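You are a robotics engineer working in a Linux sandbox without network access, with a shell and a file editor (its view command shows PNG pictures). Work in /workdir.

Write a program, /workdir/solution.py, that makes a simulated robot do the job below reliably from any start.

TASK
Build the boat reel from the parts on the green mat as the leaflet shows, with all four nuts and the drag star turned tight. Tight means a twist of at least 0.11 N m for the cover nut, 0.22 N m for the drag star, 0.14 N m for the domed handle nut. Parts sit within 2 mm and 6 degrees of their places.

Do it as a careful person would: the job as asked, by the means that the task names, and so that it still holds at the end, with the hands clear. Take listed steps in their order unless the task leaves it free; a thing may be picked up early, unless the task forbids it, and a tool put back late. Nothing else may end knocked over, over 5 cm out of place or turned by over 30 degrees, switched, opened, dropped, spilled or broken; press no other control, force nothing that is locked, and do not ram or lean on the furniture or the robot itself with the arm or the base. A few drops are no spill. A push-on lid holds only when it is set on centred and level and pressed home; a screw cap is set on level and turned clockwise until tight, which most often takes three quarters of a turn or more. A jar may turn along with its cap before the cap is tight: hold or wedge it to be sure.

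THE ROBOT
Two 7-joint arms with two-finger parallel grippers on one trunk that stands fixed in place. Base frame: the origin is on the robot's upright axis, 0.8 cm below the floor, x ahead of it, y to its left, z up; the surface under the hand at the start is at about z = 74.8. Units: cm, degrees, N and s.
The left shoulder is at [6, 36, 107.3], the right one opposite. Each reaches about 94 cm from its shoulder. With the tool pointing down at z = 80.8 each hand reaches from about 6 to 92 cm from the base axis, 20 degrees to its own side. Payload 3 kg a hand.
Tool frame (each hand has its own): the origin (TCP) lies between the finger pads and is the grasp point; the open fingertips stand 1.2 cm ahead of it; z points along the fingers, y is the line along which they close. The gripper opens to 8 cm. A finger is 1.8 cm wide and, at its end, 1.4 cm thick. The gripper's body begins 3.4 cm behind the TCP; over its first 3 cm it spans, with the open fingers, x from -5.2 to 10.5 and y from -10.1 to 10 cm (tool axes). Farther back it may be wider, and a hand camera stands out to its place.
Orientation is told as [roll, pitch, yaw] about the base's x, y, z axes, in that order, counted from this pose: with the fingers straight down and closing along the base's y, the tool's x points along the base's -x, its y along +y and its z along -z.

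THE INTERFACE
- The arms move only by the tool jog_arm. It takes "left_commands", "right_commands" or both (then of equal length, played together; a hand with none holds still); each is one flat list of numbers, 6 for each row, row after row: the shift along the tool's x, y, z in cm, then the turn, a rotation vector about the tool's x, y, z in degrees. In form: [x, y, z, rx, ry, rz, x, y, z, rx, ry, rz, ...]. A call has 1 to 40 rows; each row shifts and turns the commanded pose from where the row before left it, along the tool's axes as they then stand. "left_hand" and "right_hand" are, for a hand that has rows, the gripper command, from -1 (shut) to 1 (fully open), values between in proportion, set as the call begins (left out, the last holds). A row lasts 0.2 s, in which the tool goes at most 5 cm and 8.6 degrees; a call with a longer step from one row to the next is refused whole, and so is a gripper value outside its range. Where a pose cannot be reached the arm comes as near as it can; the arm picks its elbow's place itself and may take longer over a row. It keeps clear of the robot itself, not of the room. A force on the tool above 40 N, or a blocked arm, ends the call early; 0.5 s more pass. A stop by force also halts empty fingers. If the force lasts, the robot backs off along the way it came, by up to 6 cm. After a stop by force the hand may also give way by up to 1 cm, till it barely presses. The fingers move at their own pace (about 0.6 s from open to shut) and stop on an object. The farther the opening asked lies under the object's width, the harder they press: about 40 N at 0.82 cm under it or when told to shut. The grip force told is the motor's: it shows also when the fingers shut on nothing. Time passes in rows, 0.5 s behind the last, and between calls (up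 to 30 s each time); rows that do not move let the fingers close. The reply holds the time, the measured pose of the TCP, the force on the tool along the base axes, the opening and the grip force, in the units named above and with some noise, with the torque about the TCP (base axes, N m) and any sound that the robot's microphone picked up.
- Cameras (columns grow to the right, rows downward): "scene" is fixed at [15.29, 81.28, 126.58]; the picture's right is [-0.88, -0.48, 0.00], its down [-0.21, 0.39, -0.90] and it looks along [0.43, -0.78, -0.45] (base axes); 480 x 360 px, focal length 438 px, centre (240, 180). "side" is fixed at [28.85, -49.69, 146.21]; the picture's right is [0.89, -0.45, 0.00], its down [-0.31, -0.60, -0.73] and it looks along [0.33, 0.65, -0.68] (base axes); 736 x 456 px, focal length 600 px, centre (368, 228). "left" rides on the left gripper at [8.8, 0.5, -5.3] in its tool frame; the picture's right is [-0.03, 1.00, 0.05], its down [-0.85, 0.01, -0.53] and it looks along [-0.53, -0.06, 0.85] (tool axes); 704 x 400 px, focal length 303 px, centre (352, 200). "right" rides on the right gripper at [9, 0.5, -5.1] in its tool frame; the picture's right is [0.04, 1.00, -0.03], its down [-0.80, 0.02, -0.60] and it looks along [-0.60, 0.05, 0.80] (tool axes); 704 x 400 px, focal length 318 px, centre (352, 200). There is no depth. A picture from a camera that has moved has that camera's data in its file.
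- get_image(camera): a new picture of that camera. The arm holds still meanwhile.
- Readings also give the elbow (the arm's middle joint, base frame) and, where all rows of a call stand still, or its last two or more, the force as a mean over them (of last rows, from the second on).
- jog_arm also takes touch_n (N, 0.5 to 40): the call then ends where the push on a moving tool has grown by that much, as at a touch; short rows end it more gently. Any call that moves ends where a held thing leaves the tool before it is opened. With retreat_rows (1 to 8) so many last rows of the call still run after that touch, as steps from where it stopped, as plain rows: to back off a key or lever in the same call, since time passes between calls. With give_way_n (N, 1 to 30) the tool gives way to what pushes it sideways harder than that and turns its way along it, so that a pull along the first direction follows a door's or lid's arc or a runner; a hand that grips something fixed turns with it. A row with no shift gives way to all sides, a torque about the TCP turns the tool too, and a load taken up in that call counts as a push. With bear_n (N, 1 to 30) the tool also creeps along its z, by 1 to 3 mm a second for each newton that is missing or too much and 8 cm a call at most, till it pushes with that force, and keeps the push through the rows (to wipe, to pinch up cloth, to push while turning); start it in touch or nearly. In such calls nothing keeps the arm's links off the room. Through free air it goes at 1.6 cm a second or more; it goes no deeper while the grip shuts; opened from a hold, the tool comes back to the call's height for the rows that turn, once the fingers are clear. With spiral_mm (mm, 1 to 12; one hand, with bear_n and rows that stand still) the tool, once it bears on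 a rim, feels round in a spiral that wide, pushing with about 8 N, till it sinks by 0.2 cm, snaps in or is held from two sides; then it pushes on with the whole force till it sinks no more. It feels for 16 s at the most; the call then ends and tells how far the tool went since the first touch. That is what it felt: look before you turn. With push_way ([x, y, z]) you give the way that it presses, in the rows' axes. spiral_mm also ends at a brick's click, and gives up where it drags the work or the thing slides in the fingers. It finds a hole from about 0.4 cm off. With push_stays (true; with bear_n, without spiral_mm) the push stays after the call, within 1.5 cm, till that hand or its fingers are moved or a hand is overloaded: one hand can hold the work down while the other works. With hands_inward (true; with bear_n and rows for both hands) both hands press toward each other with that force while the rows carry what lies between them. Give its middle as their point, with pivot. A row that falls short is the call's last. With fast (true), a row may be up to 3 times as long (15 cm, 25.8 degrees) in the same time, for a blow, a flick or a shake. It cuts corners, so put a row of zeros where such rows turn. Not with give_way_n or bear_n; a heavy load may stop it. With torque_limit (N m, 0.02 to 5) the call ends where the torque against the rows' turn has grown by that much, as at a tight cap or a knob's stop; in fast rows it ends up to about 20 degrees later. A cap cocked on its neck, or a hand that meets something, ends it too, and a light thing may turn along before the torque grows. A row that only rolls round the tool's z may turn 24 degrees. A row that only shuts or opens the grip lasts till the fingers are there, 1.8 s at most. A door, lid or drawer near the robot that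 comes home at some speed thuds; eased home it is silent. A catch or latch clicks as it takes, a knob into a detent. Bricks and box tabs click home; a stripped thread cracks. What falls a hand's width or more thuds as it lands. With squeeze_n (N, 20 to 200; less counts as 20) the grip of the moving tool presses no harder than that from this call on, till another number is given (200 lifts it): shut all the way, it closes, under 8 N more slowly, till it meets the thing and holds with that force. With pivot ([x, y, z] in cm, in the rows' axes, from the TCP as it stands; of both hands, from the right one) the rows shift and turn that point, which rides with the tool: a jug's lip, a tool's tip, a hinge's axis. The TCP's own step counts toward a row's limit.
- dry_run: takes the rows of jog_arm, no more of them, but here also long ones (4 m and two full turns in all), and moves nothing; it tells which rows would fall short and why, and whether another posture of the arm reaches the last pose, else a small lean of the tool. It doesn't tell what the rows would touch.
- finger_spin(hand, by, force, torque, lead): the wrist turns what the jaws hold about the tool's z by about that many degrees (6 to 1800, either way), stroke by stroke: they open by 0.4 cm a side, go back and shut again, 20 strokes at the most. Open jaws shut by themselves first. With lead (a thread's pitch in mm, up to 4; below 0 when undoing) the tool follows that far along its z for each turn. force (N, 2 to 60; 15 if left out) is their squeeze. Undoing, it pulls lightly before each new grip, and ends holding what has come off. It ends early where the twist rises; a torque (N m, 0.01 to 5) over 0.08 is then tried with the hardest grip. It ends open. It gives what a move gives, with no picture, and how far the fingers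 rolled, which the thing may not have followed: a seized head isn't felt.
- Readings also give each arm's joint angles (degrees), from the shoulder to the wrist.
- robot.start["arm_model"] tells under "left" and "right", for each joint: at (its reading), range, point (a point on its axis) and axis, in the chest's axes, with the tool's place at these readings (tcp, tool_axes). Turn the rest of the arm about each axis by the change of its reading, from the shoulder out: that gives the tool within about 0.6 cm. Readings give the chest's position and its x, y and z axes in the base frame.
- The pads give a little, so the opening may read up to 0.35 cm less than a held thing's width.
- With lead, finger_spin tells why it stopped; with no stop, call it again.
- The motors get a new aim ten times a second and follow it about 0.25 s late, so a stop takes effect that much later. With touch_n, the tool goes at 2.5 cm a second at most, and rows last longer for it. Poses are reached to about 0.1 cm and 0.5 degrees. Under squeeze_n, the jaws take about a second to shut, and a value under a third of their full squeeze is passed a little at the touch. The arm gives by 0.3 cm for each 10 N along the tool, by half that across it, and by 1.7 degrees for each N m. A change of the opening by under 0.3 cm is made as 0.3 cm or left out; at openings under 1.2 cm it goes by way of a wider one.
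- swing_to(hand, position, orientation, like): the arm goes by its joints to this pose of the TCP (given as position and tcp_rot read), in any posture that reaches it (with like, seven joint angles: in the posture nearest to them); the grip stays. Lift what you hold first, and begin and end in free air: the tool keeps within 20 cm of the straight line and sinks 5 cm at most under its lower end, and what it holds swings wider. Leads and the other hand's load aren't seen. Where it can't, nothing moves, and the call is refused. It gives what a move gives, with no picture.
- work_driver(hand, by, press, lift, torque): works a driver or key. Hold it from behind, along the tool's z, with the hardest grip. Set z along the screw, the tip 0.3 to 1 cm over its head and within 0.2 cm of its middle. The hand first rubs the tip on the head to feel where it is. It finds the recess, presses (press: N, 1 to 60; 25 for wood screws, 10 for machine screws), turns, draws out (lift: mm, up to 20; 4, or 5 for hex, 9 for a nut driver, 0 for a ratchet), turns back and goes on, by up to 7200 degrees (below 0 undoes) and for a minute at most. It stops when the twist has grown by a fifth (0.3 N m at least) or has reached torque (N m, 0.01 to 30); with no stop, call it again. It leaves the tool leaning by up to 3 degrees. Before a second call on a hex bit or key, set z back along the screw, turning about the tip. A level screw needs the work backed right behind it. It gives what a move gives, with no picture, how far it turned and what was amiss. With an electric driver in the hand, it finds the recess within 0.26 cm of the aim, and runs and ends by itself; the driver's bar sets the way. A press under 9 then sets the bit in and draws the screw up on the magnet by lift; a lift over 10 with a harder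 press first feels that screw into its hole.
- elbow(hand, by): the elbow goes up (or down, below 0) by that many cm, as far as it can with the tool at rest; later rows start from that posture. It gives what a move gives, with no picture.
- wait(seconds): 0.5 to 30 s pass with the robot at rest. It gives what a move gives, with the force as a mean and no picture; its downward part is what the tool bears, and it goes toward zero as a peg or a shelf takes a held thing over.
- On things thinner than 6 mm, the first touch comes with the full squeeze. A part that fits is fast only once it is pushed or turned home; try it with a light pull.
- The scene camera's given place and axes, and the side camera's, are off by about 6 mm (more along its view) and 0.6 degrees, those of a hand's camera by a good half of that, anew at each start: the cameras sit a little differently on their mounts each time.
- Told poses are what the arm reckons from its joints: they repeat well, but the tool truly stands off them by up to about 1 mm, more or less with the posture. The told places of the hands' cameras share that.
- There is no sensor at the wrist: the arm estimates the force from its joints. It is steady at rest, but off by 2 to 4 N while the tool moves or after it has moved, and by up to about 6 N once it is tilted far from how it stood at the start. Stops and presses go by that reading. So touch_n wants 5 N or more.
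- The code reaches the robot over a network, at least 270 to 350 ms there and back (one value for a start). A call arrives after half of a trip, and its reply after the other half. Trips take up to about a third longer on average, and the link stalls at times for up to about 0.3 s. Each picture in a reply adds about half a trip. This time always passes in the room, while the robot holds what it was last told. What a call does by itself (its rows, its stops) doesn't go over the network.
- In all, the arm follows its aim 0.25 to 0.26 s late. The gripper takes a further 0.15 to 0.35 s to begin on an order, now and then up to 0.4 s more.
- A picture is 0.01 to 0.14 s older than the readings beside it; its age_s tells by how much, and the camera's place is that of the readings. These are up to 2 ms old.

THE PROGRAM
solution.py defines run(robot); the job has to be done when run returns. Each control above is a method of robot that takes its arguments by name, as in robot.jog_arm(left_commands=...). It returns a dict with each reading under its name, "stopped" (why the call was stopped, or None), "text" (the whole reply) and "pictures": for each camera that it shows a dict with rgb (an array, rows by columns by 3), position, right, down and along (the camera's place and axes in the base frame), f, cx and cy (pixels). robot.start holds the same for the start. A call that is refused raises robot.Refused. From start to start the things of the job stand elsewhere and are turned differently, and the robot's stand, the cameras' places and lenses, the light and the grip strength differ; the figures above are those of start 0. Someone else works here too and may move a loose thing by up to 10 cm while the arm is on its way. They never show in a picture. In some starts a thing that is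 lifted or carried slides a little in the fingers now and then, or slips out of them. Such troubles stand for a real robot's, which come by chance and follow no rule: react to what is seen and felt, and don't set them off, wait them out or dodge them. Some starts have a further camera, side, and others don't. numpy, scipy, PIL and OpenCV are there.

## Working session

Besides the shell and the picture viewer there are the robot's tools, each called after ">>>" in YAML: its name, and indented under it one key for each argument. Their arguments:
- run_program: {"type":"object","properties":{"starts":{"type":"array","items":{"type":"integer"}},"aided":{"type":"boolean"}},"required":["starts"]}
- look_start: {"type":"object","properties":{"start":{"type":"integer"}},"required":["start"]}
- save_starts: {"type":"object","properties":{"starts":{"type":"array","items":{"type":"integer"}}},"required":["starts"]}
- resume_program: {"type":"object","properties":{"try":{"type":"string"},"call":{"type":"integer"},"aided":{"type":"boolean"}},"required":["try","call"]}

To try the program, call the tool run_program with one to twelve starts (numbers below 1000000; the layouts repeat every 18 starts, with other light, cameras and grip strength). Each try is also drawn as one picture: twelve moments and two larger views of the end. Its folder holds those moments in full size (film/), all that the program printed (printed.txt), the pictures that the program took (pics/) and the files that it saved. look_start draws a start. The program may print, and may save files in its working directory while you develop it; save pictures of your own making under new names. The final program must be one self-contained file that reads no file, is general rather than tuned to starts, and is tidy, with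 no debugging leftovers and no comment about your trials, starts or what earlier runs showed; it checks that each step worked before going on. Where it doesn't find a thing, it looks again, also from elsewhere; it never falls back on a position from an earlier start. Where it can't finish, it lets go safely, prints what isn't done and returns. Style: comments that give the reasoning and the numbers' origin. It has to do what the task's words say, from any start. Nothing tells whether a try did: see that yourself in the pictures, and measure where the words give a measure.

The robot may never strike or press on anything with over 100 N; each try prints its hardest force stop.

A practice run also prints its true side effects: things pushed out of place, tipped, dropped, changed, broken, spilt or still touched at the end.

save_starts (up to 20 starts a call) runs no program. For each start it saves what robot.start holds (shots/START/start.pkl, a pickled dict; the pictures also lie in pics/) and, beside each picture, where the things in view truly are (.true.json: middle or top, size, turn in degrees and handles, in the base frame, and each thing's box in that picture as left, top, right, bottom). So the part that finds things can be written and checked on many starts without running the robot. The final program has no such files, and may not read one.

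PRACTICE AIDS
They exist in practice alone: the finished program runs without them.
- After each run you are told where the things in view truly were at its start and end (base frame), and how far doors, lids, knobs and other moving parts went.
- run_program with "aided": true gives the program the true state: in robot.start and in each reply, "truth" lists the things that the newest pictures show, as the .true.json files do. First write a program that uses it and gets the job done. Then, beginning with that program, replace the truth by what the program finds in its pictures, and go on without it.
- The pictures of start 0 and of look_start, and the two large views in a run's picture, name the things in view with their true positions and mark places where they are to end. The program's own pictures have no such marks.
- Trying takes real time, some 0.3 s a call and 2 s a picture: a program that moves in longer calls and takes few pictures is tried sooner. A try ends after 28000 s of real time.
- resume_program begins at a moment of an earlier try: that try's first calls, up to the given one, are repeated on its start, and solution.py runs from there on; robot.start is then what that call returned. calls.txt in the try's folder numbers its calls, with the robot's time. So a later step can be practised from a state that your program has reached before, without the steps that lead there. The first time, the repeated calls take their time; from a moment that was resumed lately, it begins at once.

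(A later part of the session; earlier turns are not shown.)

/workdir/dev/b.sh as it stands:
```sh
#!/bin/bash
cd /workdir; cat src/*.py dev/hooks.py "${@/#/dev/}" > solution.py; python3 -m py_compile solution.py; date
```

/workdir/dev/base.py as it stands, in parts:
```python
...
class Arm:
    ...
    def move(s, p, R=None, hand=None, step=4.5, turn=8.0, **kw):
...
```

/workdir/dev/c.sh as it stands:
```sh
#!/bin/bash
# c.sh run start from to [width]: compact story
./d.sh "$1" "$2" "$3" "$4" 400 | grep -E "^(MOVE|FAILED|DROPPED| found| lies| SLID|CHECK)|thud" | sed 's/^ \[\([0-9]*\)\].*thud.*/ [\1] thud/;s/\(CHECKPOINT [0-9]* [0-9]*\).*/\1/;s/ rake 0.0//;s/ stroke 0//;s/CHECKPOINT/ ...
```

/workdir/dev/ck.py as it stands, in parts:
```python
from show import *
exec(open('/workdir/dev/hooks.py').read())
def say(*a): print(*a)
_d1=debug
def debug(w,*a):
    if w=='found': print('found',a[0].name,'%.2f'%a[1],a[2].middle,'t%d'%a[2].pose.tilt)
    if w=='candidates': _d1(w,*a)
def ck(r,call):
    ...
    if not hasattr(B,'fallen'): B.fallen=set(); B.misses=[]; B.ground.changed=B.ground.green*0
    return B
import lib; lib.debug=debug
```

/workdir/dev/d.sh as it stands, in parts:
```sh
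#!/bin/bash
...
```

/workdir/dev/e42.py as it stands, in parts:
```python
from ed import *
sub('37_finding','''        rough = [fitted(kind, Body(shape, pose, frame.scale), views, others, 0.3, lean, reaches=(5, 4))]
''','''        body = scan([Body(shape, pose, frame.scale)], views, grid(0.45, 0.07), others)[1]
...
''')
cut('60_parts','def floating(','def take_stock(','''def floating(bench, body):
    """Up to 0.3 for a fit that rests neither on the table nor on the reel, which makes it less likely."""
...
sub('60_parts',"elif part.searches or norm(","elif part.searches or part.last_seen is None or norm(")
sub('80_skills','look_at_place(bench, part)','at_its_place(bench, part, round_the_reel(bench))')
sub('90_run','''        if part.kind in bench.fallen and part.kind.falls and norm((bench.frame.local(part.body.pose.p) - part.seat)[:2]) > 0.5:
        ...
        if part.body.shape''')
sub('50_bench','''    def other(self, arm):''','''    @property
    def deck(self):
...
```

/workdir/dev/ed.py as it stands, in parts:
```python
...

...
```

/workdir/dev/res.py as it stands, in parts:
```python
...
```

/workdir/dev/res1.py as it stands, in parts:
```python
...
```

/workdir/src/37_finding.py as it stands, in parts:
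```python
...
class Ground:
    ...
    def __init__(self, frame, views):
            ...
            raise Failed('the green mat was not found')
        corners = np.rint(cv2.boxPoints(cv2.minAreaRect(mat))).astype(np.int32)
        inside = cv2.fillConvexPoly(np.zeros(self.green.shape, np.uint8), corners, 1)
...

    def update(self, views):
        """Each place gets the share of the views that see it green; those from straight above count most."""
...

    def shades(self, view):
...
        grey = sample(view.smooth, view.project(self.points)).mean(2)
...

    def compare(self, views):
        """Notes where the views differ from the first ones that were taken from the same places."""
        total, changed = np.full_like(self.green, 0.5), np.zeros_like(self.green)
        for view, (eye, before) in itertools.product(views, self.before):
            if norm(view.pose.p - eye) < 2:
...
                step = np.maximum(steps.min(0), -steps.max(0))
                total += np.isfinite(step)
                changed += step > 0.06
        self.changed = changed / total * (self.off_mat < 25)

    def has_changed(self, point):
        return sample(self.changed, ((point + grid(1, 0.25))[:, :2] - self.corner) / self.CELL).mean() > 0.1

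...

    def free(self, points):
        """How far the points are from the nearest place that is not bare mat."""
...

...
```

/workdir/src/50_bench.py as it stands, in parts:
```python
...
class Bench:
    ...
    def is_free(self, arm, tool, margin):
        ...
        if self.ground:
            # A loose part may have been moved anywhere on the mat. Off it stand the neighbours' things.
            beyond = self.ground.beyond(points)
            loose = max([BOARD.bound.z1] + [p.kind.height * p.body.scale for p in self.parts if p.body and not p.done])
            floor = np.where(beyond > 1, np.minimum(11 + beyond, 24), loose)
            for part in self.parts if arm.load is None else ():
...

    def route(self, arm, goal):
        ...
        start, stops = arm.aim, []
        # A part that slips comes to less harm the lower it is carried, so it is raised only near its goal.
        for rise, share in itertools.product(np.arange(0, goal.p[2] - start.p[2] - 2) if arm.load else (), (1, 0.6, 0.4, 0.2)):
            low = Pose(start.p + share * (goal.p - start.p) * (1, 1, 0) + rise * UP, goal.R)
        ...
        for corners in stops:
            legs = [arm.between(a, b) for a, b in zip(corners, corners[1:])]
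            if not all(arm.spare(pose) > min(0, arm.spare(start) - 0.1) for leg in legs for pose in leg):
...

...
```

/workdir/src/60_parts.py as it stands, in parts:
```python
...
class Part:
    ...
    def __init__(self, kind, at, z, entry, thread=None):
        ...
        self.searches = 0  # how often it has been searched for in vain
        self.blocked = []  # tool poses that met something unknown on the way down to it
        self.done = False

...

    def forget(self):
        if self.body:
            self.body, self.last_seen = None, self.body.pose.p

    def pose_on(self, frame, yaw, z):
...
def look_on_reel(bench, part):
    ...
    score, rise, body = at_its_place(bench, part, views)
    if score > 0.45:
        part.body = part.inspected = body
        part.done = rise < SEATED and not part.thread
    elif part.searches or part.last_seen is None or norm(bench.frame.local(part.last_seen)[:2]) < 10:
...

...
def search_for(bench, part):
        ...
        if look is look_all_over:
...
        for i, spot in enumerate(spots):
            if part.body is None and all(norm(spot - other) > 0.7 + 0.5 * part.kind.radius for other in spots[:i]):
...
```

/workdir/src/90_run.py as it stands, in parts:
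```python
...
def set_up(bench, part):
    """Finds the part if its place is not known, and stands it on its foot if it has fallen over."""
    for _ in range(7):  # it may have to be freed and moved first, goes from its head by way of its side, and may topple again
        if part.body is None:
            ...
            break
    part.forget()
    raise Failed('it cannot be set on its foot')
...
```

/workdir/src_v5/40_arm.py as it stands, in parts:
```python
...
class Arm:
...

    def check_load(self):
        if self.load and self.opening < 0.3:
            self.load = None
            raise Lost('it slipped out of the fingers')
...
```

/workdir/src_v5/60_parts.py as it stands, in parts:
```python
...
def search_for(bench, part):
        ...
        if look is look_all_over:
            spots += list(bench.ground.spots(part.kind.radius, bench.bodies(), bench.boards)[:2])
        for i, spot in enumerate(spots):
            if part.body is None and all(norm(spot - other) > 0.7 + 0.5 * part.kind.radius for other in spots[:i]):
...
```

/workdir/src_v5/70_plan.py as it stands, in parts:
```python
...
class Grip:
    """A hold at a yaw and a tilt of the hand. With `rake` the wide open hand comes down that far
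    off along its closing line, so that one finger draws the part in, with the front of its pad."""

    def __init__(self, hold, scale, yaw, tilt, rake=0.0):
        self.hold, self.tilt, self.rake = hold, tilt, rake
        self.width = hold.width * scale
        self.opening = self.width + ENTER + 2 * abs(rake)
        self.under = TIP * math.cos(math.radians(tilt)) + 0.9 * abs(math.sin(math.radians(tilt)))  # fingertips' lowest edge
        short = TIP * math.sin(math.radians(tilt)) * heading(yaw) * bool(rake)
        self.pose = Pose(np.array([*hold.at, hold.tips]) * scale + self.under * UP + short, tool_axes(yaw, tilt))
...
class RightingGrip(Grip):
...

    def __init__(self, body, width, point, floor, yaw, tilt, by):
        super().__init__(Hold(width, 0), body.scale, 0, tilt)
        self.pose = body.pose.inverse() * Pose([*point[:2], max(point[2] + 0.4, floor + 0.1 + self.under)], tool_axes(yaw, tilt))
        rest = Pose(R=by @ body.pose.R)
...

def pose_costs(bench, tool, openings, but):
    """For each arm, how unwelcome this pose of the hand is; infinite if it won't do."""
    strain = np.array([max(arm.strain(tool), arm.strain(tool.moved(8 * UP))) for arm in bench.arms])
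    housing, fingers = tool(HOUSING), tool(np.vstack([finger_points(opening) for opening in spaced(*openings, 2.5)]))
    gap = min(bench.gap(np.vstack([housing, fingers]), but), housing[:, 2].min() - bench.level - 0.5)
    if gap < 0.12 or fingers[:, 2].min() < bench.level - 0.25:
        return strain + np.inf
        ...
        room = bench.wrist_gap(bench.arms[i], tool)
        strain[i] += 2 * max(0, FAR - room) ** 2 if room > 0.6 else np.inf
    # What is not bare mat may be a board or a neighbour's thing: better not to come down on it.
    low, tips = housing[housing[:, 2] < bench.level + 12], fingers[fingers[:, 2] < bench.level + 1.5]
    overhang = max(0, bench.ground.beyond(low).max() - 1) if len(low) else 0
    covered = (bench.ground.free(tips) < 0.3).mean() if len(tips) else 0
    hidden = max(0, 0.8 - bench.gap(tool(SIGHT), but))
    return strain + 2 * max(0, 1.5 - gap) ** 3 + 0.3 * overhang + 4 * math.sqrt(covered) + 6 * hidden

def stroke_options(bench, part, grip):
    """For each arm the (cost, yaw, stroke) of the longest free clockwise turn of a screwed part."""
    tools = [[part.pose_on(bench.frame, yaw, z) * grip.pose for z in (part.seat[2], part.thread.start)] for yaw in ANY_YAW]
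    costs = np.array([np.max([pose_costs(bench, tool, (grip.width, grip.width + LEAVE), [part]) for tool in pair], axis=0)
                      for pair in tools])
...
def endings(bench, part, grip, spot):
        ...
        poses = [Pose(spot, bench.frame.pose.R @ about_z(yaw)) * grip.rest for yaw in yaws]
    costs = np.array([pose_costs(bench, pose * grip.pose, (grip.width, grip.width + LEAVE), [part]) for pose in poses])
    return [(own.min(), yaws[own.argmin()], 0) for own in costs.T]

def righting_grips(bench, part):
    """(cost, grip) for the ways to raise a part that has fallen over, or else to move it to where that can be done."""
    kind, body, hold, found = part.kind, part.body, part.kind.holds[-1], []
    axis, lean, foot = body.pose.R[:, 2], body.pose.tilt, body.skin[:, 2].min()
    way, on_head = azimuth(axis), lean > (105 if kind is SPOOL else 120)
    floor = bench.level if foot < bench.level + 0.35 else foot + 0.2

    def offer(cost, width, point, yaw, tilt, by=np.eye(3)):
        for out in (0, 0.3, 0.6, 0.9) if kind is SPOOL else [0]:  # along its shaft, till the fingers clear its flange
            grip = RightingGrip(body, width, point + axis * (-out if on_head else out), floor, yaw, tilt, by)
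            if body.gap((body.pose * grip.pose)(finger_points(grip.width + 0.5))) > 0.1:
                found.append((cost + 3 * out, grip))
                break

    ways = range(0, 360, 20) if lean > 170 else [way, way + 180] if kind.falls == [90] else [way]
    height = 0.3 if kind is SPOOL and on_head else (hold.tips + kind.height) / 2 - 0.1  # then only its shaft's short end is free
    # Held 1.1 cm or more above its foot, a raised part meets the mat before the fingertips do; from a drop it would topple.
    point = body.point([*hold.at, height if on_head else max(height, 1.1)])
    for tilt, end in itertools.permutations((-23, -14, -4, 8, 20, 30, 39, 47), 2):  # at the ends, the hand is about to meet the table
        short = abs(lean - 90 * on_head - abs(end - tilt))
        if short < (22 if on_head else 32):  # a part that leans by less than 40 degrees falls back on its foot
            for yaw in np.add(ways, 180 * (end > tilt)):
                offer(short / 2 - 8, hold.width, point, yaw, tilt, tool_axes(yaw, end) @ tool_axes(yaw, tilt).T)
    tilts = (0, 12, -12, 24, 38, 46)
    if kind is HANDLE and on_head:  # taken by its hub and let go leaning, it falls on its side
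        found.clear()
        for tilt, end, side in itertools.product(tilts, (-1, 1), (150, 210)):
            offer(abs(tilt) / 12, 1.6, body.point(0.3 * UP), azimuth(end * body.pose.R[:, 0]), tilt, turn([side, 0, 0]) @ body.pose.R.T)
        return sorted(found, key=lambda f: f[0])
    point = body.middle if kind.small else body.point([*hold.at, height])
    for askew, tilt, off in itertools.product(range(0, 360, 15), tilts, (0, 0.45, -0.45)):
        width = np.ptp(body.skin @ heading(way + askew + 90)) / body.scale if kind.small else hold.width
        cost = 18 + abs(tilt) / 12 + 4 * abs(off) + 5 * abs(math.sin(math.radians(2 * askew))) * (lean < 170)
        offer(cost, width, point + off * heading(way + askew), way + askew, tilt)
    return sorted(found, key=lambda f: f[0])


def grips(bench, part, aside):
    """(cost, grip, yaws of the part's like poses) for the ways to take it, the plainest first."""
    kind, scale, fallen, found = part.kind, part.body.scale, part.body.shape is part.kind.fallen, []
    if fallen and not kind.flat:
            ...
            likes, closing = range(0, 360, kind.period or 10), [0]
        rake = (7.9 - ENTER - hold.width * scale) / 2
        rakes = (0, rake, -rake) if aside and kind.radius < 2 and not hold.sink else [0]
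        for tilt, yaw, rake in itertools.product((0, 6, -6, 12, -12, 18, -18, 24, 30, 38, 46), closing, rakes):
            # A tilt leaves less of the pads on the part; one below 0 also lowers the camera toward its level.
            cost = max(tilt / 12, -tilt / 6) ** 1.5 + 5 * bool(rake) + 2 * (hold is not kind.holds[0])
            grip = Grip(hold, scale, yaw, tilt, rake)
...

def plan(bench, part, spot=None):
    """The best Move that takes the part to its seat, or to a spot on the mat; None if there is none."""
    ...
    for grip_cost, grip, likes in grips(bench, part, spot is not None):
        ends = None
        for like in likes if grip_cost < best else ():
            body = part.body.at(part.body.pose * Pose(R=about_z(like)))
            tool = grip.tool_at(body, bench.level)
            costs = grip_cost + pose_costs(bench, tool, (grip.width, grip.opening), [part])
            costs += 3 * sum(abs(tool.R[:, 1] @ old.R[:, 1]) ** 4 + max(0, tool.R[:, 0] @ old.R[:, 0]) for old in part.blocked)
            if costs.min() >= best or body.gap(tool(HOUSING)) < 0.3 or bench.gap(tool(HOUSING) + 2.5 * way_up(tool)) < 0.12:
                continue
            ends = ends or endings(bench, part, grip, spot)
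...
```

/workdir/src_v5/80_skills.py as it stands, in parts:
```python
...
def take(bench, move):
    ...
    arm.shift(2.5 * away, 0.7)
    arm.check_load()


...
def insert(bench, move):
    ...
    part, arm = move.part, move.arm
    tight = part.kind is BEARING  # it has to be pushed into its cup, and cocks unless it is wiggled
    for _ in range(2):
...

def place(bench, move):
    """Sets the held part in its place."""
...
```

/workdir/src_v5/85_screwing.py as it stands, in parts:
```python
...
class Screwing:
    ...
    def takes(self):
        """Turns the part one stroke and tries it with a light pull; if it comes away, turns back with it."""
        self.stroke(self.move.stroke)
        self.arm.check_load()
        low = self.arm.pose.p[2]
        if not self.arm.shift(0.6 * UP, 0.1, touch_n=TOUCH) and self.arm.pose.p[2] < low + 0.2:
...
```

View /workdir/v/a.png

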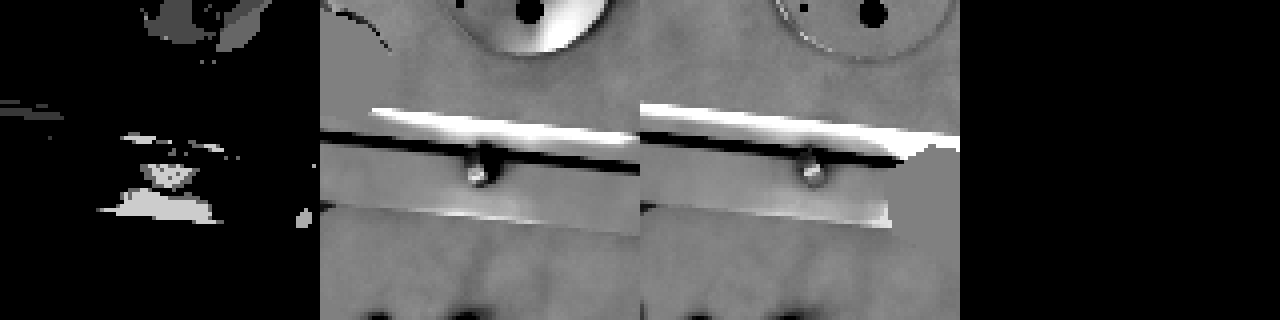

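```bash
cd /workdir/dev; python3 - <<'E'
from ed import *
cut('37_finding','    def shades(self, view):','    def has_changed','''    def shades(self, view):
        """The logarithm of each place's brightness, where the view shows it."""
        grey = sample(view.smooth, view.project(self.points)).mean(2)
        return np.where(view.shows(self.points), np.log((grey + 15) / 128), np.nan).astype(np.float16)

    def compare(self, views):
        """Notes where the views differ from the first ones that were taken from the same places."""
        total, changed = np.full_like(self.green, 0.5), np.zeros_like(self.green)
        for view, (eye, before) in itertools.product(views, self.before):
            if norm(view.pose.p - eye) < 2:
                # What has changed alike over 6 cm is the exposure or a shadow.
                now = self.shades(view).astype(np.float32)
                now -= np.nanmedian(now - before)
                light = cv2.medianBlur(np.clip(128.5 + 200 * np.nan_to_num(now - before), 0, 255).astype(np.uint8), 25)
                now -= (light - 128.0) / 200
                shifts = itertools.product((-1, 0, 1), repeat=2)  # the two may lie a cell apart
                steps = np.array([now - np.roll(before, shift, (0, 1)) for shift in shifts])
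                step = np.maximum(steps.min(0), -steps.max(0))
                total += np.isfinite(step)
                changed += step > 0.06
        self.changed = changed / total * (self.off_mat < 25)

''')
sub('60_parts','''            spots += list(bench.ground.spots(part.kind.radius, bench.bodies(), bench.boards)[:2])
''','''            spots += [spot for spot in bench.ground.spots(part.kind.radius, bench.bodies(), bench.boards)
                      if all(norm((spot - miss)[:2]) > 1.5 for miss in bench.misses)][:2]
''')
E
cat > t_chg.py <<'E'
from ck import *
ims=[]
for r,c,p,k in (((39,128),159,(63.3,37.2),BEARING),((39,130),765,(83.9,16.7),NUT),((31,110),771,None,HANDLE)):
    B=ck(r,c); L=logof(r); n=[i for i,q in enumerate(L) if 'take' in q['by']][0]
    V,S=pick(r,range(2,n)); g=B.ground; g.before=[(v.pose.p,g.shades(v)) for v in V]
    ids=[i for i,q in enumerate(L) if q['tag']=='survey' and i>n][-8:]; W,S=pick(r,ids); g.update(W); g.compare(W)
    print(p,g.spots(k.radius,B.bodies(),B.boards)[:5,:2].round(1).tolist()); ims.append((g.changed*255).astype('u1'))
sv('a',ims,3)
E
python3 t_chg.py; ./d.sh 39 130 "CHECKPOINT 11" "CHECKPOINT 11 765" 150 | head -9;  ./c.sh 39 130 "CHECKPOINT 11 765" "XXX" 150 | grep -v found
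```

```text
(63.3, 37.2) [[63.6, 38.2], [89.3, -25.6], [63.8, 35.7], [70.3, -3.8]]
(83.9, 16.7) [[79.6, 56.6], [83.1, 16.4], [52.1, -8.6], [71.1, -3.4], [78.6, -1.6]]
None [[70.5, -9.0], [39.0, 13.2]]
CHECKPOINT 11 703 3567s cpu 661s 333MB
 [704] l [75.76,24.04,90.65] [-0.3,22.0,170.8] F [0.0,0.4,-1.2]  w 2.35 0.0 
 [706] l [69.04,12.34,84.2] [0.2,10.1,-150.0] F [0.7,-0.4,-1.5]  w 2.35 0.2 
 [708] l [77.98,8.22,88.66] [0.0,22.0,-152.3] F [-0.1,1.0,-1.6]  w 2.35 0.0 
 lies cover nut [215,216,217] []
FAILED it cannot be set on its foot
CHECKPOINT 11 709 3584s cpu 671s 333MB
 [710] l [77.15,24.38,93.38] [-0.2,10.0,171.2] F [-0.2,0.6,-1.3]  w 2.35 0.0 
 [712] l [72.82,14.21,86.8] [-0.3,32.0,-149.8] F [0.6,2.5,-1.6]  w 2.35 0.2 
CK 11 765
 lies cover nut [250,251,252] 1 0.23 t0 lo-0.3; -5 0.20 t42 lo0.1; 9 0.20 t89 lo0.3; 15 0.22 t90 lo0.3; -1 0.29 t180 lo-0.1; err [-3.15 1.07 -9.84] t0
 lies cover nut [261,262,263] 0 0.17 t0 lo-0.5; 0 0.27 t42 lo-0.3; 32 0.40 t89 lo-0.1; 34 0.43 t90 lo-0.1; 4 0.27 t180 lo0.7; err [-0.05 -0.25 0.31] t
 lies cover nut [264,265,266] -13 0.09 t0 lo-0.1; -10 0.11 t42 lo0.1; 0 -0.04 t89 lo0.9; 1 0.02 t90 lo0.6; -12 0.01 t180 lo-0.2; err [-20.23 20.43 -9.
CK 11 819
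 lies cover nut [281,282,283] 0 0.20 t0 lo-0.5; 5 0.30 t41 lo-0.0; 33 0.44 t89 lo-0.1; 30 0.40 t90 lo-0.1; 7 0.29 t180 lo1.0; err [-0.05 0.02 0.29] t9
FAILED it cannot be set on its foot
CK 11 856
 lies cover nut [298,299,300] -5 0.17 t0 lo1.0; 0 0.29 t42 lo1.1; 36 0.43 t89 lo-0.1; 29 0.41 t90 lo-0.1; 7 0.29 t180 lo0.8; err [-0.06 0. 0.24] t90
FAILED it cannot be set on its foot
CK 11 895
 lies cover nut [315,316,317] -4 0.18 t0 lo1.0; 1 0.30 t42 lo-0.2; 26 0.36 t89 lo-0.1; 26 0.41 t90 lo-0.1; 2 0.26 t180 lo0.7; err [-0.06 -0.28 0.28] t
FAILED it cannot be set on its foot
```

View /workdir/v/a.png

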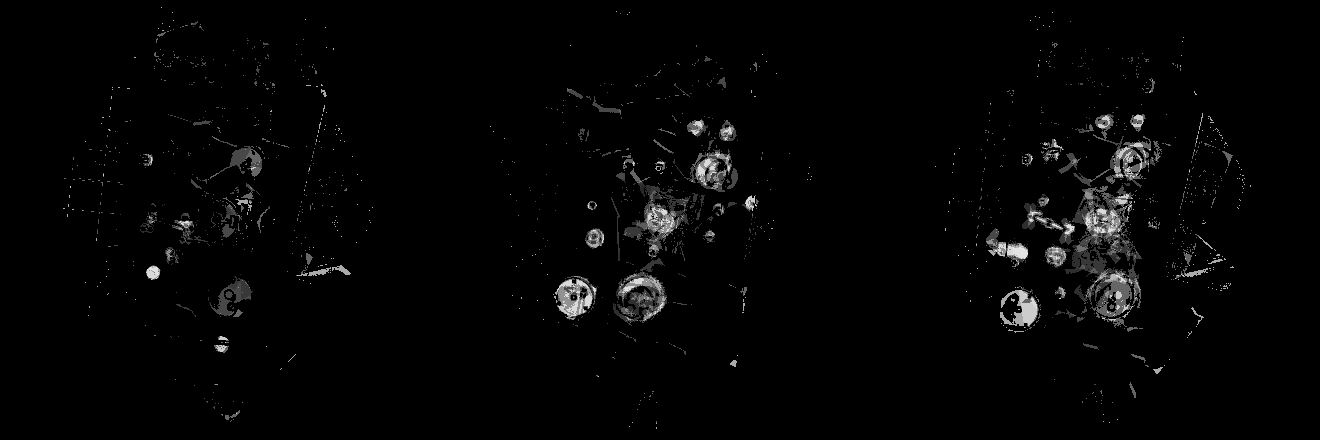

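```bash
cd /workdir/dev; python3 - <<'E'
from ed import *
sub('60_parts','''            spots += [spot for spot in bench.ground.spots(part.kind.radius, bench.bodies(), bench.boards)
                      if all(norm((spot - miss)[:2]) > 1.5 for miss in bench.misses)][:2]
''','''            unknown = list(bench.ground.spots(part.kind.radius, bench.bodies(), bench.boards))
            spots += unknown[:2 + part.searches]
''')
E
python3 - <<'E'
from ck import *
B=ck((39,130),703); p=B.parts[11]; b=p.body; print(b.middle,b.pose.R[:,2],B.leaflets[0].local(b.middle),B.leaflets[0].pose.yaw,B.level)
G=righting_grips(B,p); print(len(G)); R=[]
for c,g in G:
    tool=g.tool_at(b,B.level); h=tool(HOUSING); f=tool(np.vstack([finger_points(o) for o in (g.width,g.opening)]))
    R.append((round(min(B.gap(h,[p]),B.gap(f,[p])),2),round(c),g.tilt,round(B.gap(h,[p]),2),round(B.gap(f,[p]),2),[round(a.spare(tool),1) for a in B.arms],[round(B.wrist_gap(a,tool),1) for a in B.arms]))
for r in sorted(R)[::-1][:8]: print(*r)
E
```

```text
[83.82 16.69 73.93] [-0.02 -1.    0.  ] [-0.58  3.37  0.44] 9.000000000000002 73.1639444512019
438
-0.18 26 46 -0.13 -0.18 [np.float64(3.3), np.float64(-5.5)] [np.float64(0.3), np.float64(0.3)]
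-0.24 25 38 1.01 -0.24 [np.float64(2.9), np.float64(-6.0)] [np.float64(0.5), np.float64(1.0)]
-0.34 24 46 -0.13 -0.34 [np.float64(-3.0), np.float64(-6.4)] [np.float64(-0.4), np.float64(-0.4)]
-0.35 23 -12 0.48 -0.35 [np.float64(2.6), np.float64(-10.7)] [np.float64(3.3), np.float64(6.0)]
-0.4 23 38 1.26 -0.4 [np.float64(0.5), np.float64(-6.9)] [np.float64(1.0), np.float64(0.8)]
-0.51 21 -12 0.41 -0.51 [np.float64(3.0), np.float64(-11.2)] [np.float64(3.1), np.float64(5.8)]
-0.57 24 46 0.02 -0.57 [np.float64(3.3), np.float64(-5.9)] [np.float64(0.7), np.float64(0.7)]
-0.63 24 38 0.94 -0.63 [np.float64(3.0), np.float64(-6.4)] [np.float64(0.4), np.float64(1.0)]
```

```bash
cd /workdir/dev; python3 - <<'E'
from ed import *
sub('70_plan','''    def __init__(self, body, width, point, floor, yaw, tilt, by):
        super().__init__(Hold(width, 0), body.scale, 0, tilt)
''','''    def __init__(self, body, width, point, floor, yaw, tilt, by, rake):
        super().__init__(Hold(width, 0), body.scale, 0, tilt, rake)
''')
sub('70_plan','''    """A hold at a yaw and a tilt of the hand. With `rake` the wide open hand comes down that far
    off along its closing line, so that one finger draws the part in, with the front of its pad."""

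    def __init__(self, hold, scale, yaw, tilt, rake=0.0):
        self.hold, self.tilt, self.rake = hold, tilt, rake
        self.width = hold.width * scale
        self.opening = self.width + ENTER + 2 * abs(rake)
''','''    """A hold at a yaw and a tilt of the hand. With `rake` 1 or -1 the wide open hand comes down off
    to that side along its closing line, so that one finger draws the part in, with the front of its pad."""

    def __init__(self, hold, scale, yaw, tilt, rake=0):
        self.hold, self.tilt, self.width = hold, tilt, hold.width * scale
        self.rake = rake * (7.9 - ENTER - self.width) / 2
        self.opening = self.width + ENTER + 2 * abs(self.rake)
''')
sub('70_plan','''        rake = (7.9 - ENTER - hold.width * scale) / 2
        rakes = (0, rake, -rake) if aside''','''        rakes = (0, 1, -1) if aside''')
sub('70_plan','''5 * bool(rake) + 2''','''5 * abs(rake) + 2''')
sub('70_plan','''heading(yaw) * bool(rake)''','''heading(yaw) * abs(rake)''')
sub('70_plan','''    def offer(cost, width, point, yaw, tilt, by=np.eye(3)):''','''    def offer(cost, width, point, yaw, tilt, by=np.eye(3), rake=0):''')
sub('70_plan','''floor, yaw, tilt, by)
            if body.gap''','''floor, yaw, tilt, by, rake)
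            if body.gap''')
sub('70_plan','''    tilts = (0, 12, -12, 24, 38, 46)
''','''    tilts = (0, 12, -12, -20, 24, 38, 46)
''')
sub('70_plan','''    for askew, tilt, off in itertools.product(range(0, 360, 15), tilts, (0, 0.45, -0.45)):
''','''    reaches = [(off, 0) for off in (0, 0.45, -0.45, 0.9, -0.9)] + list(itertools.product((0.45, -0.45), (1, -1))) * kind.small
    for askew, tilt, (off, rake) in itertools.product(range(0, 360, 15), tilts, reaches):
''')
sub('70_plan','''        cost = 18 + abs(tilt) / 12 + 4 * abs(off) + 5 * abs(math.sin(math.radians(2 * askew))) * (lean < 170)
        offer(cost, width, point + off * heading(way + askew), way + askew, tilt)
''','''        cost = 18 + abs(tilt) / 12 + 9 * off ** 2 + 8 * abs(rake) + 5 * abs(math.sin(math.radians(2 * askew))) * (lean < 170)
        offer(cost, width, point + off * heading(way + askew), way + askew, tilt, rake=rake)
''')
E
cat > t_g2.py <<'E'
from ck import *
def tryit(B,p):
    t=time.time()
    for spot in free_spots(B,p)[:1]:
        m=plan(B,p,spot); print(m and (m.arm.name,round(m.cost,1),m.grip.tilt,m.grip.rake,m.grip.width),'%.1fs'%(time.time()-t))
    b=p.body; R=[]
    if not m:
      for c,g in righting_grips(B,p):
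        tool=g.tool_at(b,B.level); h=tool(HOUSING); f=tool(np.vstack([finger_points(o) for o in spaced(g.width,g.opening,2.5)]))
        R.append((round(min(B.gap(h,[p]),B.gap(f,[p]),h[:,2].min()-B.level-.5),2),round(c),g.tilt,g.rake,round(B.gap(h,[p]),2),round(B.gap(f,[p]),2),*[round(a.spare(tool),1) for a in B.arms]))
      for r in sorted(R)[::-1][:5]: print(*r)
B=ck((39,130),703); tryit(B,B.parts[11])
B=ck((39,127),836); p=B.parts[10]; V,S=pick((39,127),[280,281,282]); F=tilted_finds(NUT,np.array([66,4.5,B.level]),V,B.frame,B.bodies()); s,b=max(F,key=lambda f:f[0]); print(s,b.middle,b.pose.tilt); p.body=b; tryit(B,p)
E
python3 t_g2.py
```

```text
Traceback (most recent call last):
  File "/workdir/dev/t_g2.py", line 12, in <module>
    B=ck((39,130),703); tryit(B,B.parts[11])
                        ~~~~~^^^^^^^^^^^^^^^
  File "/workdir/dev/t_g2.py", line 5, in tryit
    m=plan(B,p,spot); print(m and (m.arm.name,round(m.cost,1),m.grip.tilt,m.grip.rake,m.grip.width),'%.1fs'%(time.time()-t))
  File "/workdir/src/70_plan.py", line 187, in plan
    for grip_cost, grip, likes in grips(bench, part, spot is not None):
                                  ~~~~~^^^^^^^^^^^^^^^^^^^^^^^^^^^^^^^
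  File "/workdir/src/70_plan.py", line 168, in grips
    return [(cost, grip, [0]) for cost, grip in righting_grips(bench, part)]
                                                ~~~~~~~~~~~~~~^^^^^^^^^^^^^
  File "/workdir/src/70_plan.py", line 156, in righting_grips
    reaches = [(off, 0) for off in (0, 0.45, -0.45, 0.9, -0.9)] + list(itertools.product((0.45, -0.45), (1, -1))) * kind.small
                                                                  ~~~~~~~~~~~~~~~~~~~~~~~~~~~~~~~~~~~~~~~~~~~~~~~~^~~~~~~~~~~~
TypeError: can't multiply sequence by non-int of type 'numpy.bool'
```

```bash
cd /workdir/dev; python3 - <<'E'
from ed import *
cut('70_plan','def righting_grips','def plan(','''def righting_grips(bench, part):
    """Yields (cost, grip) for the ways to raise a part that has fallen over, then for those that only move it to
    where that can be done."""
    kind, body, hold, offers = part.kind, part.body, part.kind.holds[-1], []
    axis, lean, foot = body.pose.R[:, 2], body.pose.tilt, body.skin[:, 2].min()
    way, on_head = azimuth(axis), lean > (105 if kind is SPOOL else 120)
    floor = bench.level if foot < bench.level + 0.35 else foot + 0.2
    height = 0.3 if kind is SPOOL and on_head else (hold.tips + kind.height) / 2 - 0.1  # then only its shaft's short end is free
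    tilts = (0, 12, -12, -20, 24, 38, 46)
    if kind is HANDLE and on_head:  # taken by its hub and let go leaning, it falls on its side
        for tilt, end, side in itertools.product(tilts, (-1, 1), (150, 210)):
            by = turn([side, 0, 0]) @ body.pose.R.T
            offers.append((abs(tilt) / 12, 1.6, body.point(0.3 * UP), azimuth(end * body.pose.R[:, 0]), tilt, by, 0))
    else:
        # Held 1.1 cm or more above its foot, a raised part meets the mat before the fingertips do; from a drop it would topple.
        point = body.point([*hold.at, height if on_head else max(height, 1.1)])
        ways = range(0, 360, 20) if lean > 170 else [way, way + 180] if kind.falls == [90] else [way]
        for tilt, end in itertools.permutations((-23, -14, -4, 8, 20, 30, 39, 47), 2):  # beyond these the hand meets the table
            short = abs(lean - 90 * on_head - abs(end - tilt))
            if short < (22 if on_head else 32):  # a part that leans by less than 40 degrees falls back on its foot
                for yaw in np.add(ways, 180 * (end > tilt)):
                    offers.append((short / 2 - 8, hold.width, point, yaw, tilt, tool_axes(yaw, end) @ tool_axes(yaw, tilt).T, 0))
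        point, rakes = (body.middle, (0, 1, -1)) if kind.small else (body.point([*hold.at, height]), [0])
        for askew in range(0, 360, 15):
            width = np.ptp(body.skin @ heading(way + askew + 90)) / body.scale if kind.small else hold.width
            corners = abs(math.sin(math.radians(2 * askew))) * (lean < 170)
            for tilt, off, rake in itertools.product(tilts, (0, 0.45, -0.45, 0.9, -0.9), rakes):
                cost = 18 + abs(tilt) / 12 + 9 * off ** 2 + 8 * abs(rake) + 5 * corners
                offers.append((cost, width, point + off * heading(way + askew), way + askew, tilt, np.eye(3), rake))
    for cost, width, point, *how in sorted(offers, key=lambda offer: offer[0]):
        for out in (0, 0.3, 0.6, 0.9) if kind is SPOOL else [0]:  # along its shaft, till the fingers clear its flange
            grip = RightingGrip(body, width, point + axis * (-out if on_head else out), floor, *how)
            if body.gap((body.pose * grip.pose)(finger_points(grip.width + 0.5))) > 0.1:
                yield cost + 3 * out, grip
                break


def grips(bench, part, aside):
    """(cost, grip, yaws of the part's like poses) for the ways to take it, the plainest first."""
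    kind, scale, fallen, found = part.kind, part.body.scale, part.body.shape is part.kind.fallen, []
    if fallen and not kind.flat:
        return ((cost, grip, [0]) for cost, grip in righting_grips(bench, part))
    for hold in kind.holds[-1:] if fallen else kind.holds if aside else kind.holds[:1]:
        if hold.closing or kind.period in (180, 360):
            likes, closing = range(0, 360, kind.period), hold.closing or range(0, 360, 10)
        else:  # a round part has a like pose for each way that the hand may come
            likes, closing = range(0, 360, kind.period or 10), [0]
        rakes = (0, 1, -1) if aside and kind.radius < 2 and not hold.sink else [0]
        for tilt, yaw, rake in itertools.product((0, 6, -6, 12, -12, 18, -18, 24, 30, 38, 46), closing, rakes):
            # A tilt leaves less of the pads on the part; one below 0 also lowers the camera toward its level.
            cost = max(tilt / 12, -tilt / 6) ** 1.5 + 5 * abs(rake) + 2 * (hold is not kind.holds[0])
            grip = Grip(hold, scale, yaw, tilt, rake)
            if aside or tilt == 0 or kind is not BEARING:  # the bearing needs a straight push
                found.append((cost, grip.overturned(kind.height * scale) if fallen else grip, likes))
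    return sorted(found, key=lambda f: f[0])


''')
sub('70_plan','''        ends = None
        for like in likes if grip_cost < best else ():
''','''        if grip_cost >= best:
            break
        ends = None
        for like in likes:
''')
E
python3 t_g2.py; cat t_grip.py
```

```text
('left', np.float64(59.3), 38, np.float64(-2.574137288290708), np.float64(1.4517254234185848)) 14.0s
0.7940701340494417 [66.06  4.51 76.14] 89.99999999999999
None 19.6s
0.08 40 46 2.401335956016481 0.34 0.08 9.8 -3.6
-0.02 36 38 2.4854456936509 -0.02 0.0 7.5 1.2
-0.03 28 38 0.0 -0.03 0.0 7.1 -3.2
-0.04 37 46 2.4854456936509 0.7 -0.04 8.8 -2.4
-0.04 29 46 0.0 0.06 -0.04 8.6 -2.6
from ck import *
import time
for r,call,name,ids,spot in [((31,110),771,'handle',[223,224,225],(38.4,12.9,-2.2)),((32,117),138,'spool',[84,85,86],(65.6,-20,0)),((32,116),221,'spool',[77,78,79],(62.5,-19.3,0)),((32,119),1129,'handle',[362,363,364],(57.8,22.7,0)),((32,112),422,'cover nut',[148,149,150],(61.1,13,0)),((32,115),211,'pinion',[74,75,76],(63.6,4.4,7.7)),((32,121),296,'pinion',[101,102,103],(72.9,8.9,8)),((32,122),210,'pinion',[74,75,76],(62.2,3.4,7.8))]:
    B=ck(r,call); k=K[name]; part=next(p for p in B.parts if p.kind is k and not p.done); f='/tmp/b%d_%d.pkl'%r
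    if not os.path.exists(f):
        V,S=pick(r,ids); O=B.bodies([part])
        F=tilted_finds(k,np.array([*spot[:2],B.level+spot[2]]),V,B.frame,O,r[1] in(110,117))
        e,s,b=max([(max(s,0)**.3*evidence(k,b,V,O),s,b) for s,b in F],key=lambda f:f[0]); open(f,'wb').write(dumps((s,b)))
    s,part.body=loads(open(f,'rb').read(),None); t=time.time()
    sp=free_spots(B,part); m=plan(B,part,sp[0])
    print(r,name,'%.2f t%d'%(s,part.body.pose.tilt),len(righting_grips(B,part)),m and (m.arm.name,'cost %.1f tilt %d w %.2f rest t%d'%(m.cost,m.grip.tilt,m.grip.width,m.grip.rest.tilt)),'%.0fs'%(time.time()-t))
```

```bash
cd /workdir/dev; python3 - <<'E'
from ed import *
sub('70_plan','''def pose_costs(bench, tool, openings, but):
    """For each arm, how unwelcome this pose of the hand is; infinite if it won't do."""
''','''def pose_costs(bench, part, tool, openings):
    """For each arm, how unwelcome this pose of the hand at the part is; infinite if it won't do."""
''')
sub('70_plan','''fingers]), but), housing''','''fingers]), [part]), housing''')
sub('70_plan','''    if gap < 0.12 or''','''    if gap < part.margin or''')
sub('70_plan','''if room > 0.6 else''','''if room > 0.5 + part.margin else''')
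sub('70_plan','''tool(SIGHT), but)''','''tool(SIGHT), [part])''')
sub('70_plan','''pose_costs(bench, tool, (grip.width, grip.width + LEAVE), [part])''','''pose_costs(bench, part, tool, (grip.width, grip.width + LEAVE))''')
sub('70_plan','''pose_costs(bench, pose * grip.pose, (grip.width, grip.width + LEAVE), [part])''','''pose_costs(bench, part, pose * grip.pose, (grip.width, grip.width + LEAVE))''')
sub('70_plan','''pose_costs(bench, tool, (grip.width, grip.opening), [part])''','''pose_costs(bench, part, tool, (grip.width, grip.opening))''')
sub('70_plan','''            if costs.min() >= best or body.gap(tool(HOUSING)) < 0.3 or bench.gap(tool(HOUSING) + 2.5 * way_up(tool)) < 0.12:
''','''            if costs.min() >= best or body.gap(tool(HOUSING)) < 0.3 or not can_come_down(bench, part, tool, grip.opening):
''')
sub('70_plan','''def stroke_options(''','''def can_come_down(bench, part, tool, opening):
    """Whether nothing known overhangs this pose of the hand."""
    points = tool(np.vstack([HOUSING, finger_points(opening)])) + 2.5 * way_up(tool)
    return all(bench.gap(points + rise * UP, [part]) > part.margin + rise / 10 for rise in (0, 2, 4, 6.5))


def stroke_options(''')
sub('60_parts','''        self.blocked = []''','''        self.margin = 0.12  # the room that the hand's model has to keep at it
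        self.blocked = []''')
sub('60_parts','''    def forget(self):
        if self.body:
            self.body, self.last_seen = None, self.body.pose.p
''','''    def out_of_reach(self):
        """Has it looked for anew, and lets the hand, which comes down by feel, come nearer to other things."""
        if self.body:
            self.body, self.last_seen, self.margin = None, self.body.pose.p, max(self.margin - 0.15, -0.2)
''')
sub('90_run','part.forget()','part.out_of_reach()',2)
# hold check
sub('40_arm','''    def check_load(self):
        if self.load and self.opening < 0.3:
''','''    def check_load(self, width=0.6):
        """The fingers close when they lose a part; on the reel only as far as the post or shaft that it was on."""
        if self.load and self.opening < width - 0.3:
''')
sub('80_skills','''    tight = part.kind is BEARING  #''','''    width, tight = arm.opening, part.kind is BEARING  #''')
sub('80_skills','''            arm.check_load()
            debug('felt\'''','''            arm.check_load(width)
            debug('felt\'''')
sub('85_screwing','''        self.stroke(self.move.stroke)
        self.arm.check_load()
''','''        width = self.arm.opening
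        self.stroke(self.move.stroke)
        self.arm.check_load(width)
''')
sub('60_parts','''    if score > 0.45:
        part.body = part.inspected = body
''','''    if score > 0.58 - 0.06 * part.searches:  # the part under its place can look half like it
        part.body = part.inspected = body
''')
E
grep -n "forget" ../src/*.py; sed -i 's/    if not hasattr(B,.fallen.)/    for p in B.parts: p.margin=0.12; p.searches=0\n&/' ck.py; sed -i 's/^    try:/    for p in B.parts: p.margin=0.12\n&/' res.py; grep -n "tight = " ../src/80_skills.py; python3 - <<'E'
import re,glob
# star opening in first stroke
for f in sorted(glob.glob('/workdir/runs/031_*/dbg.txt')):
    s=open(f).read(); i=s.rfind('felt drag star'); print(re.findall(r' w ([\d.]+)',s[i:])[:2],end='')
E
```

```text
192:    width, tight = arm.opening, part.kind is BEARING  # it has to be pushed into its cup, and cocks unless it is wiggled
['4.37', '4.37']['4.17', '4.17']['4.12', '4.12']['4.37', '4.37']['4.29', '4.27']['4.17', '4.16']['4.17', '4.17']['4.31', '4.31']['4.41', '4.41']['4.26', '4.26']['4.32', '4.32']['4.30', '4.3']
```

```bash
cd /workdir/dev; cat > t_route.py <<'E'
from ck import *
import re
H=[]
for s in eval(sys.argv[1]):
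    r=(31,s); txt=open(f'/workdir/runs/031_start{s}/dbg.txt').read(); seen=set(); out=[]
    for i,c in re.findall(r'CHECKPOINT (\d+) (\d+)',txt):
        if i in seen: continue
        seen.add(i); B=ck(r,int(c)); p=B.parts[int(i)]
        if hasattr(Ground,'beside'):
            g=B.ground; cs=cv2.boxPoints(cv2.minAreaRect(np.argwhere(g.off_mat<=0)[:,::-1].astype(np.int32))); g.off_side=g.outside(np.vstack([cs,cs-80*B.frame.pose.R[:2,0]]))
        if not p.body: continue
        f=f'/tmp/mv{s}_{c}.pkl'
        if not os.path.exists(f):
            m=plan(B,p); open(f,'wb').write(dumps(m and (m.arm.name,m.body,m.grip,m.yaw)))
        x=loads(open(f,'rb').read(),None)
        if not x: continue
        a=B.arms[x[0]=='right']; m=Move(p,a,*x[1:]); tool=m.grip.tool_at(m.body,B.level); a.load=m.body.at(tool.inverse()*m.body.pose); p.body=None; a.opening=m.grip.width
        a.aim=a.pose=tool.moved(2.5*UP); P=np.array([q.p for q in [a.aim]+B.route(a,m.tool_for(B.frame,max(p.entry+5,13.5)))])
        d=np.diff(P,axis=0); lat=norm(d[:,:2]); h=P[1:,2]-tool.p[2]; first=h[np.argmax(lat>.05)]
        hi=lat[h>10].sum(); out.append('%s %.0f/%.0f/%.0f'%(p.kind.name[:3],first,hi,lat.sum())); H.append((first,hi,lat.sum()))
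    print(s,' '.join(out))
print(np.mean(H,0))
E
time python3 t_route.py "[100,101,102,110]"
```

```text
100 bea 10/6/15 spo 10/7/19 bri 18/31/31 rat 14/29/29 pin 16/24/24 dri 12/9/9 dra 8/11/26 pre 14/30/30 gea 20/29/29 cov 6/15/25 cov 12/23/23 cov 12/13/13 spa 14/15/15 dra 6/11/14 han 12/12/12 han 18/27/27
101 bea 10/7/12 spo 8/9/15 bri 6/13/22 rat 10/25/25 pin 16/12/12 dri 6/12/15 dra 4/13/22 pre 6/18/23 gea 20/30/30 cov 15/33/33 cov 6/11/14 cov 10/18/18 spa 8/14/17 dra 4/16/20 han 12/11/11 han 12/12/12
102 bea 14/18/18 spo 16/14/14 bri 6/12/21 rat 10/11/26 pin 16/27/27 dri 12/20/20 dra 8/10/25 pre 6/9/23 gea 10/14/24 cov 12/17/17 cov 12/17/17 cov 4/16/20 spa 6/14/18 dra 12/7/7 han 12/14/14 han 10/17/17
110 bea 10/24/24 spo 10/10/17 bri 15/28/28 rat 14/27/27 pin 16/21/21 dri 12/12/12 dra 8/10/24 pre 8/12/15 gea 6/15/19 cov 12/19/19 cov 10/21/21 cov 15/15/15 spa 20/36/36 dra 6/16/20 han 16/17/17
[11.08 16.95 20.08]
real	4m3.398s
user	4m2.806s
sys	0m0.200s
```

```bash
cd /workdir/dev; python3 - <<'E'
from ed import *
cut('37_finding','        corners = np.rint(cv2.boxPoints','    def update(self','''        corners = cv2.boxPoints(cv2.minAreaRect(mat))
        self.off_mat = self.outside(corners)
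        self.off_side = self.outside(np.vstack([corners, corners - 20 / self.CELL * frame.pose.R[:2, 0]]))

    def outside(self, corners):
        """How far each place lies outside the hull of these cells; below 0 within it."""
        inside = cv2.fillConvexPoly(np.zeros(self.green.shape, np.uint8), cv2.convexHull(np.rint(corners).astype(np.int32)), 1)
        return ((ndimage.distance_transform_edt(1 - inside) - ndimage.distance_transform_edt(inside)) * self.CELL).astype(np.float32)

''')
sub('37_finding','''    def free(self, points):''','''    def beside(self, points):
        """How far the points are beside the mat or behind it, where other things stand. Before it, the table ends."""
        return sample(self.off_side, (points[..., :2] - self.corner) / self.CELL)

    def free(self, points):''')
sub('50_bench','''            beyond = self.ground.beyond(points)
''','''            beside = self.ground.beside(points)
''')
sub('50_bench','np.where(beyond > 1, np.minimum(11 + beyond, 24), loose)','np.where(beside > 1, np.minimum(11 + beside, 24), loose)')
sub('50_bench','Off it stand','Beside it stand')
sub('70_plan','bench.ground.beyond(low)','bench.ground.beside(low)')
sub('50_bench','''            legs = [arm.between(a, b) for''','''            legs = [arm.between(a, b, 2.0 if arm.load else 4.0) for''')
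sub('50_bench','''        # A part that slips comes to less harm the lower it is carried, so it is raised only near its goal.
''','''        # A part that slips comes to less harm the lower and gentler it is carried, so it is raised only near its goal.
''')
E
time python3 t_route.py "[100,101,102,110]"
```

```text
100 bea 10/6/15 spo 10/7/19 bri 18/31/31 rat 14/29/29 pin 16/24/24 dri 12/9/9 dra 8/11/26 pre 12/30/30 gea 20/29/29 cov 6/15/25 cov 6/18/23 cov 12/13/13 spa 14/15/15 dra 6/11/14 han 12/12/12 han 18/27/27
101 bea 10/7/12 spo 8/9/15 bri 6/13/22 rat 10/25/25 pin 16/12/12 dri 6/12/15 dra 4/13/22 pre 6/18/23 gea 20/30/30 cov 10/33/33 cov 6/11/14 cov 4/14/18 spa 8/14/17 dra 4/16/20 han 12/11/11 han 12/12/12
102 bea 14/18/18 spo 16/14/14 bri 6/12/21 rat 10/11/26 pin 16/27/27 dri 6/16/20 dra 8/10/25 pre 6/9/23 gea 8/14/24 cov 12/17/17 cov 12/17/17 cov 4/16/20 spa 6/14/18 dra 12/7/7 han 10/14/14 han 10/17/17
110 bea 10/10/24 spo 10/10/17 bri 15/28/28 rat 14/27/27 pin 16/21/21 dri 12/12/12 dra 8/10/24 pre 8/12/15 gea 6/15/19 cov 12/19/19 cov 6/16/21 cov 14/15/15 spa 20/36/36 dra 6/16/20 han 8/14/17
[10.34 16.41 20.08]
real	0m21.567s
user	0m21.181s
sys	0m0.321s
```

```bash
cd /workdir/dev; python3 - <<'E'
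from ed import *
sub('60_parts','''    if score > 0.58 - 0.06 * part.searches:  # the part under its place can look half like it
''','''    if score > (0.58 if part.kind is PLATE else 0.45):  # the drag disc under the plate's place has much its size
''')
sub('80_skills','''def place(bench, move):''','''def feel_for(bench, part):
    """Closes the fingers at the part's seat, and counts it as done if they meet it there."""
    part.body = part.seated(bench.frame, 0)
    move, part.body = plan(bench, part), None
    if move:
        bench.use(move.arm)
        body = move.body.at(Pose(bench.frame.point(part.seat), move.body.pose.R))
        arm, tool = move.arm, move.grip.tool_at(body, bench.level)
        bench.travel(arm, tool.moved(9 * UP))
        arm.grip(move.grip.opening)
        if arm.steer(tool, 0.5, touch_n=TOUCH):
            arm.grip(0)
            if move.grip.closed_on(arm.opening):
                part.body, part.done = body, True
        let_go(move)


def place(bench, move):''')
sub('90_run','''    for _ in range(7):  # it may''','''    if part.kind is PINION and part.searches and part.body is None:  # in its place it would not show
        feel_for(bench, part)
    for _ in range(7):  # it may''')
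E
cat > slip.py <<'E'
# lets the part slip while it is lowered
_fd=feel_down; ONCE=set()
def feel_down(move,frame,offset,z):
    if move.part in ONCE: return _fd(move,frame,offset,z)
    _fd(move,frame,offset,move.part.entry-0.6)
    if move.height(frame)<move.part.entry-0.4:
        ONCE.add(move.part); move.arm.grip(move.arm.opening+1); move.arm.shift(0.5*UP); move.arm.grip(0); print('slipped',move.part.kind.name,move.arm.opening)
E
cat >> res.py <<'E'
_resume=resume
def resume(*a):
    x=_resume(*a); B=x[0]; g=B.ground
    if not hasattr(g,'off_side'): cs=cv2.boxPoints(cv2.minAreaRect(np.argwhere(g.off_mat<=0)[:,::-1].astype(np.int32))); g.off_side=g.outside(np.vstack([cs,cs-80*B.frame.pose.R[:2,0]]))
    return x
E
sed -i 's/^    return B$/    g=B.ground\n    if not hasattr(g,"off_side"): cs=cv2.boxPoints(cv2.minAreaRect(np.argwhere(g.off_mat<=0)[:,::-1].astype(np.int32))); g.off_side=g.outside(np.vstack([cs,cs-80*B.frame.pose.R[:2,0]]))\n&/' ck.py
grep "CHECKPOINT 4" ../runs/031_start101/dbg.txt; echo "RES=((31,101),$(grep -m1 'CHECKPOINT 4' ../runs/031_start101/dbg.txt | cut -d' ' -f3)); COUNT=4" > res1.py; ./b.sh res.py res1.py slip.py
```

```text
CHECKPOINT 4 144 734s cpu 107s 295MB
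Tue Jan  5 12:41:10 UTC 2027
```

>>> resume_program:
  try: "031_start101"
  call: 144

```text
start 101: the program ran to its end; ended at 768 s after 173 calls; force stops 0; side effects: none; picture: runs/040_start101/film.png
truly, at the start (base frame, cm): red sealed bearing middle [74.9, 31.1, 75.1], turned 148.0 degrees; boat reel spool middle [76.0, 14.0, 78.3], turned -72.0 degrees; gear bridge middle [46.6, 42.8, 78.1], turned 42.0 degrees; pinion gear middle [62.3, 12.8, 75.4], turned 78.0 degrees; dark ratchet wheel middle [79.9, 6.3, 76.7], turned -72.0 degrees; brass drive gear middle [65.9, 38.5, 75.1], turned 63.0 degrees; carbon drag disc middle [72.8, 4.0, 76.6], turned -72.0 degrees; pressure plate middle [54.4, 2.8, 75.1], turned -178.0 degrees; gear cover middle [66.7, 54.9, 76.4], turned -111.0 degrees; white spacer sleeve middle [46.0, 19.7, 75.5], turned -161.0 degrees; twin grip handle middle [52.1, 21.8, 76.1], turned -99.0 degrees; cover nut middle [58.3, 40.9, 75.2], turned 48.0 degrees; cover nut middle [54.8, -4.9, 75.2], turned -139.0 degrees; cover nut middle [47.2, 14.1, 75.2], turned -112.0 degrees; drag star middle [63.6, 3.3, 75.1], turned -173.0 degrees; domed handle nut middle [52.8, 30.2, 75.4], turned -136.0 degrees
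truly, at the end (base frame, cm): red sealed bearing middle [64.9, 24.4, 77.4], turned -146.0 degrees; boat reel spool middle [64.9, 24.4, 80.5], turned -179.0 degrees; gear bridge middle [64.9, 24.5, 85.3], turned -76.0 degrees; pinion gear middle [64.9, 24.4, 83.0], turned -151.0 degrees; dark ratchet wheel middle [62.5, 23.9, 82.5], turned 153.0 degrees; brass drive gear middle [62.5, 23.9, 83.1], turned 43.0 degrees; carbon drag disc middle [62.5, 23.9, 83.7], turned 161.0 degrees; pressure plate middle [62.5, 23.9, 84.2], turned 163.0 degrees; gear cover middle [66.7, 54.9, 76.4], turned -111.0 degrees; white spacer sleeve middle [46.0, 19.7, 75.5], turned -161.0 degrees; twin grip handle middle [52.1, 21.8, 76.1], turned -99.0 degrees; cover nut middle [58.3, 40.9, 75.2], turned 48.0 degrees; cover nut middle [54.8, -4.9, 75.2], turned -139.0 degrees; cover nut middle [47.2, 14.1, 75.2], turned -112.0 degrees; drag star middle [63.6, 3.3, 75.1], turned -173.0 degrees; domed handle nut middle [52.8, 30.2, 75.4], turned -136.0 degrees
slipped pinion 0.0
done pinion 177
slipped drive gear 0.0
done drive gear 210
slipped drag disc 0.36
done drag disc 283
slipped pressure plate 0.0
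done pressure plate 317
```

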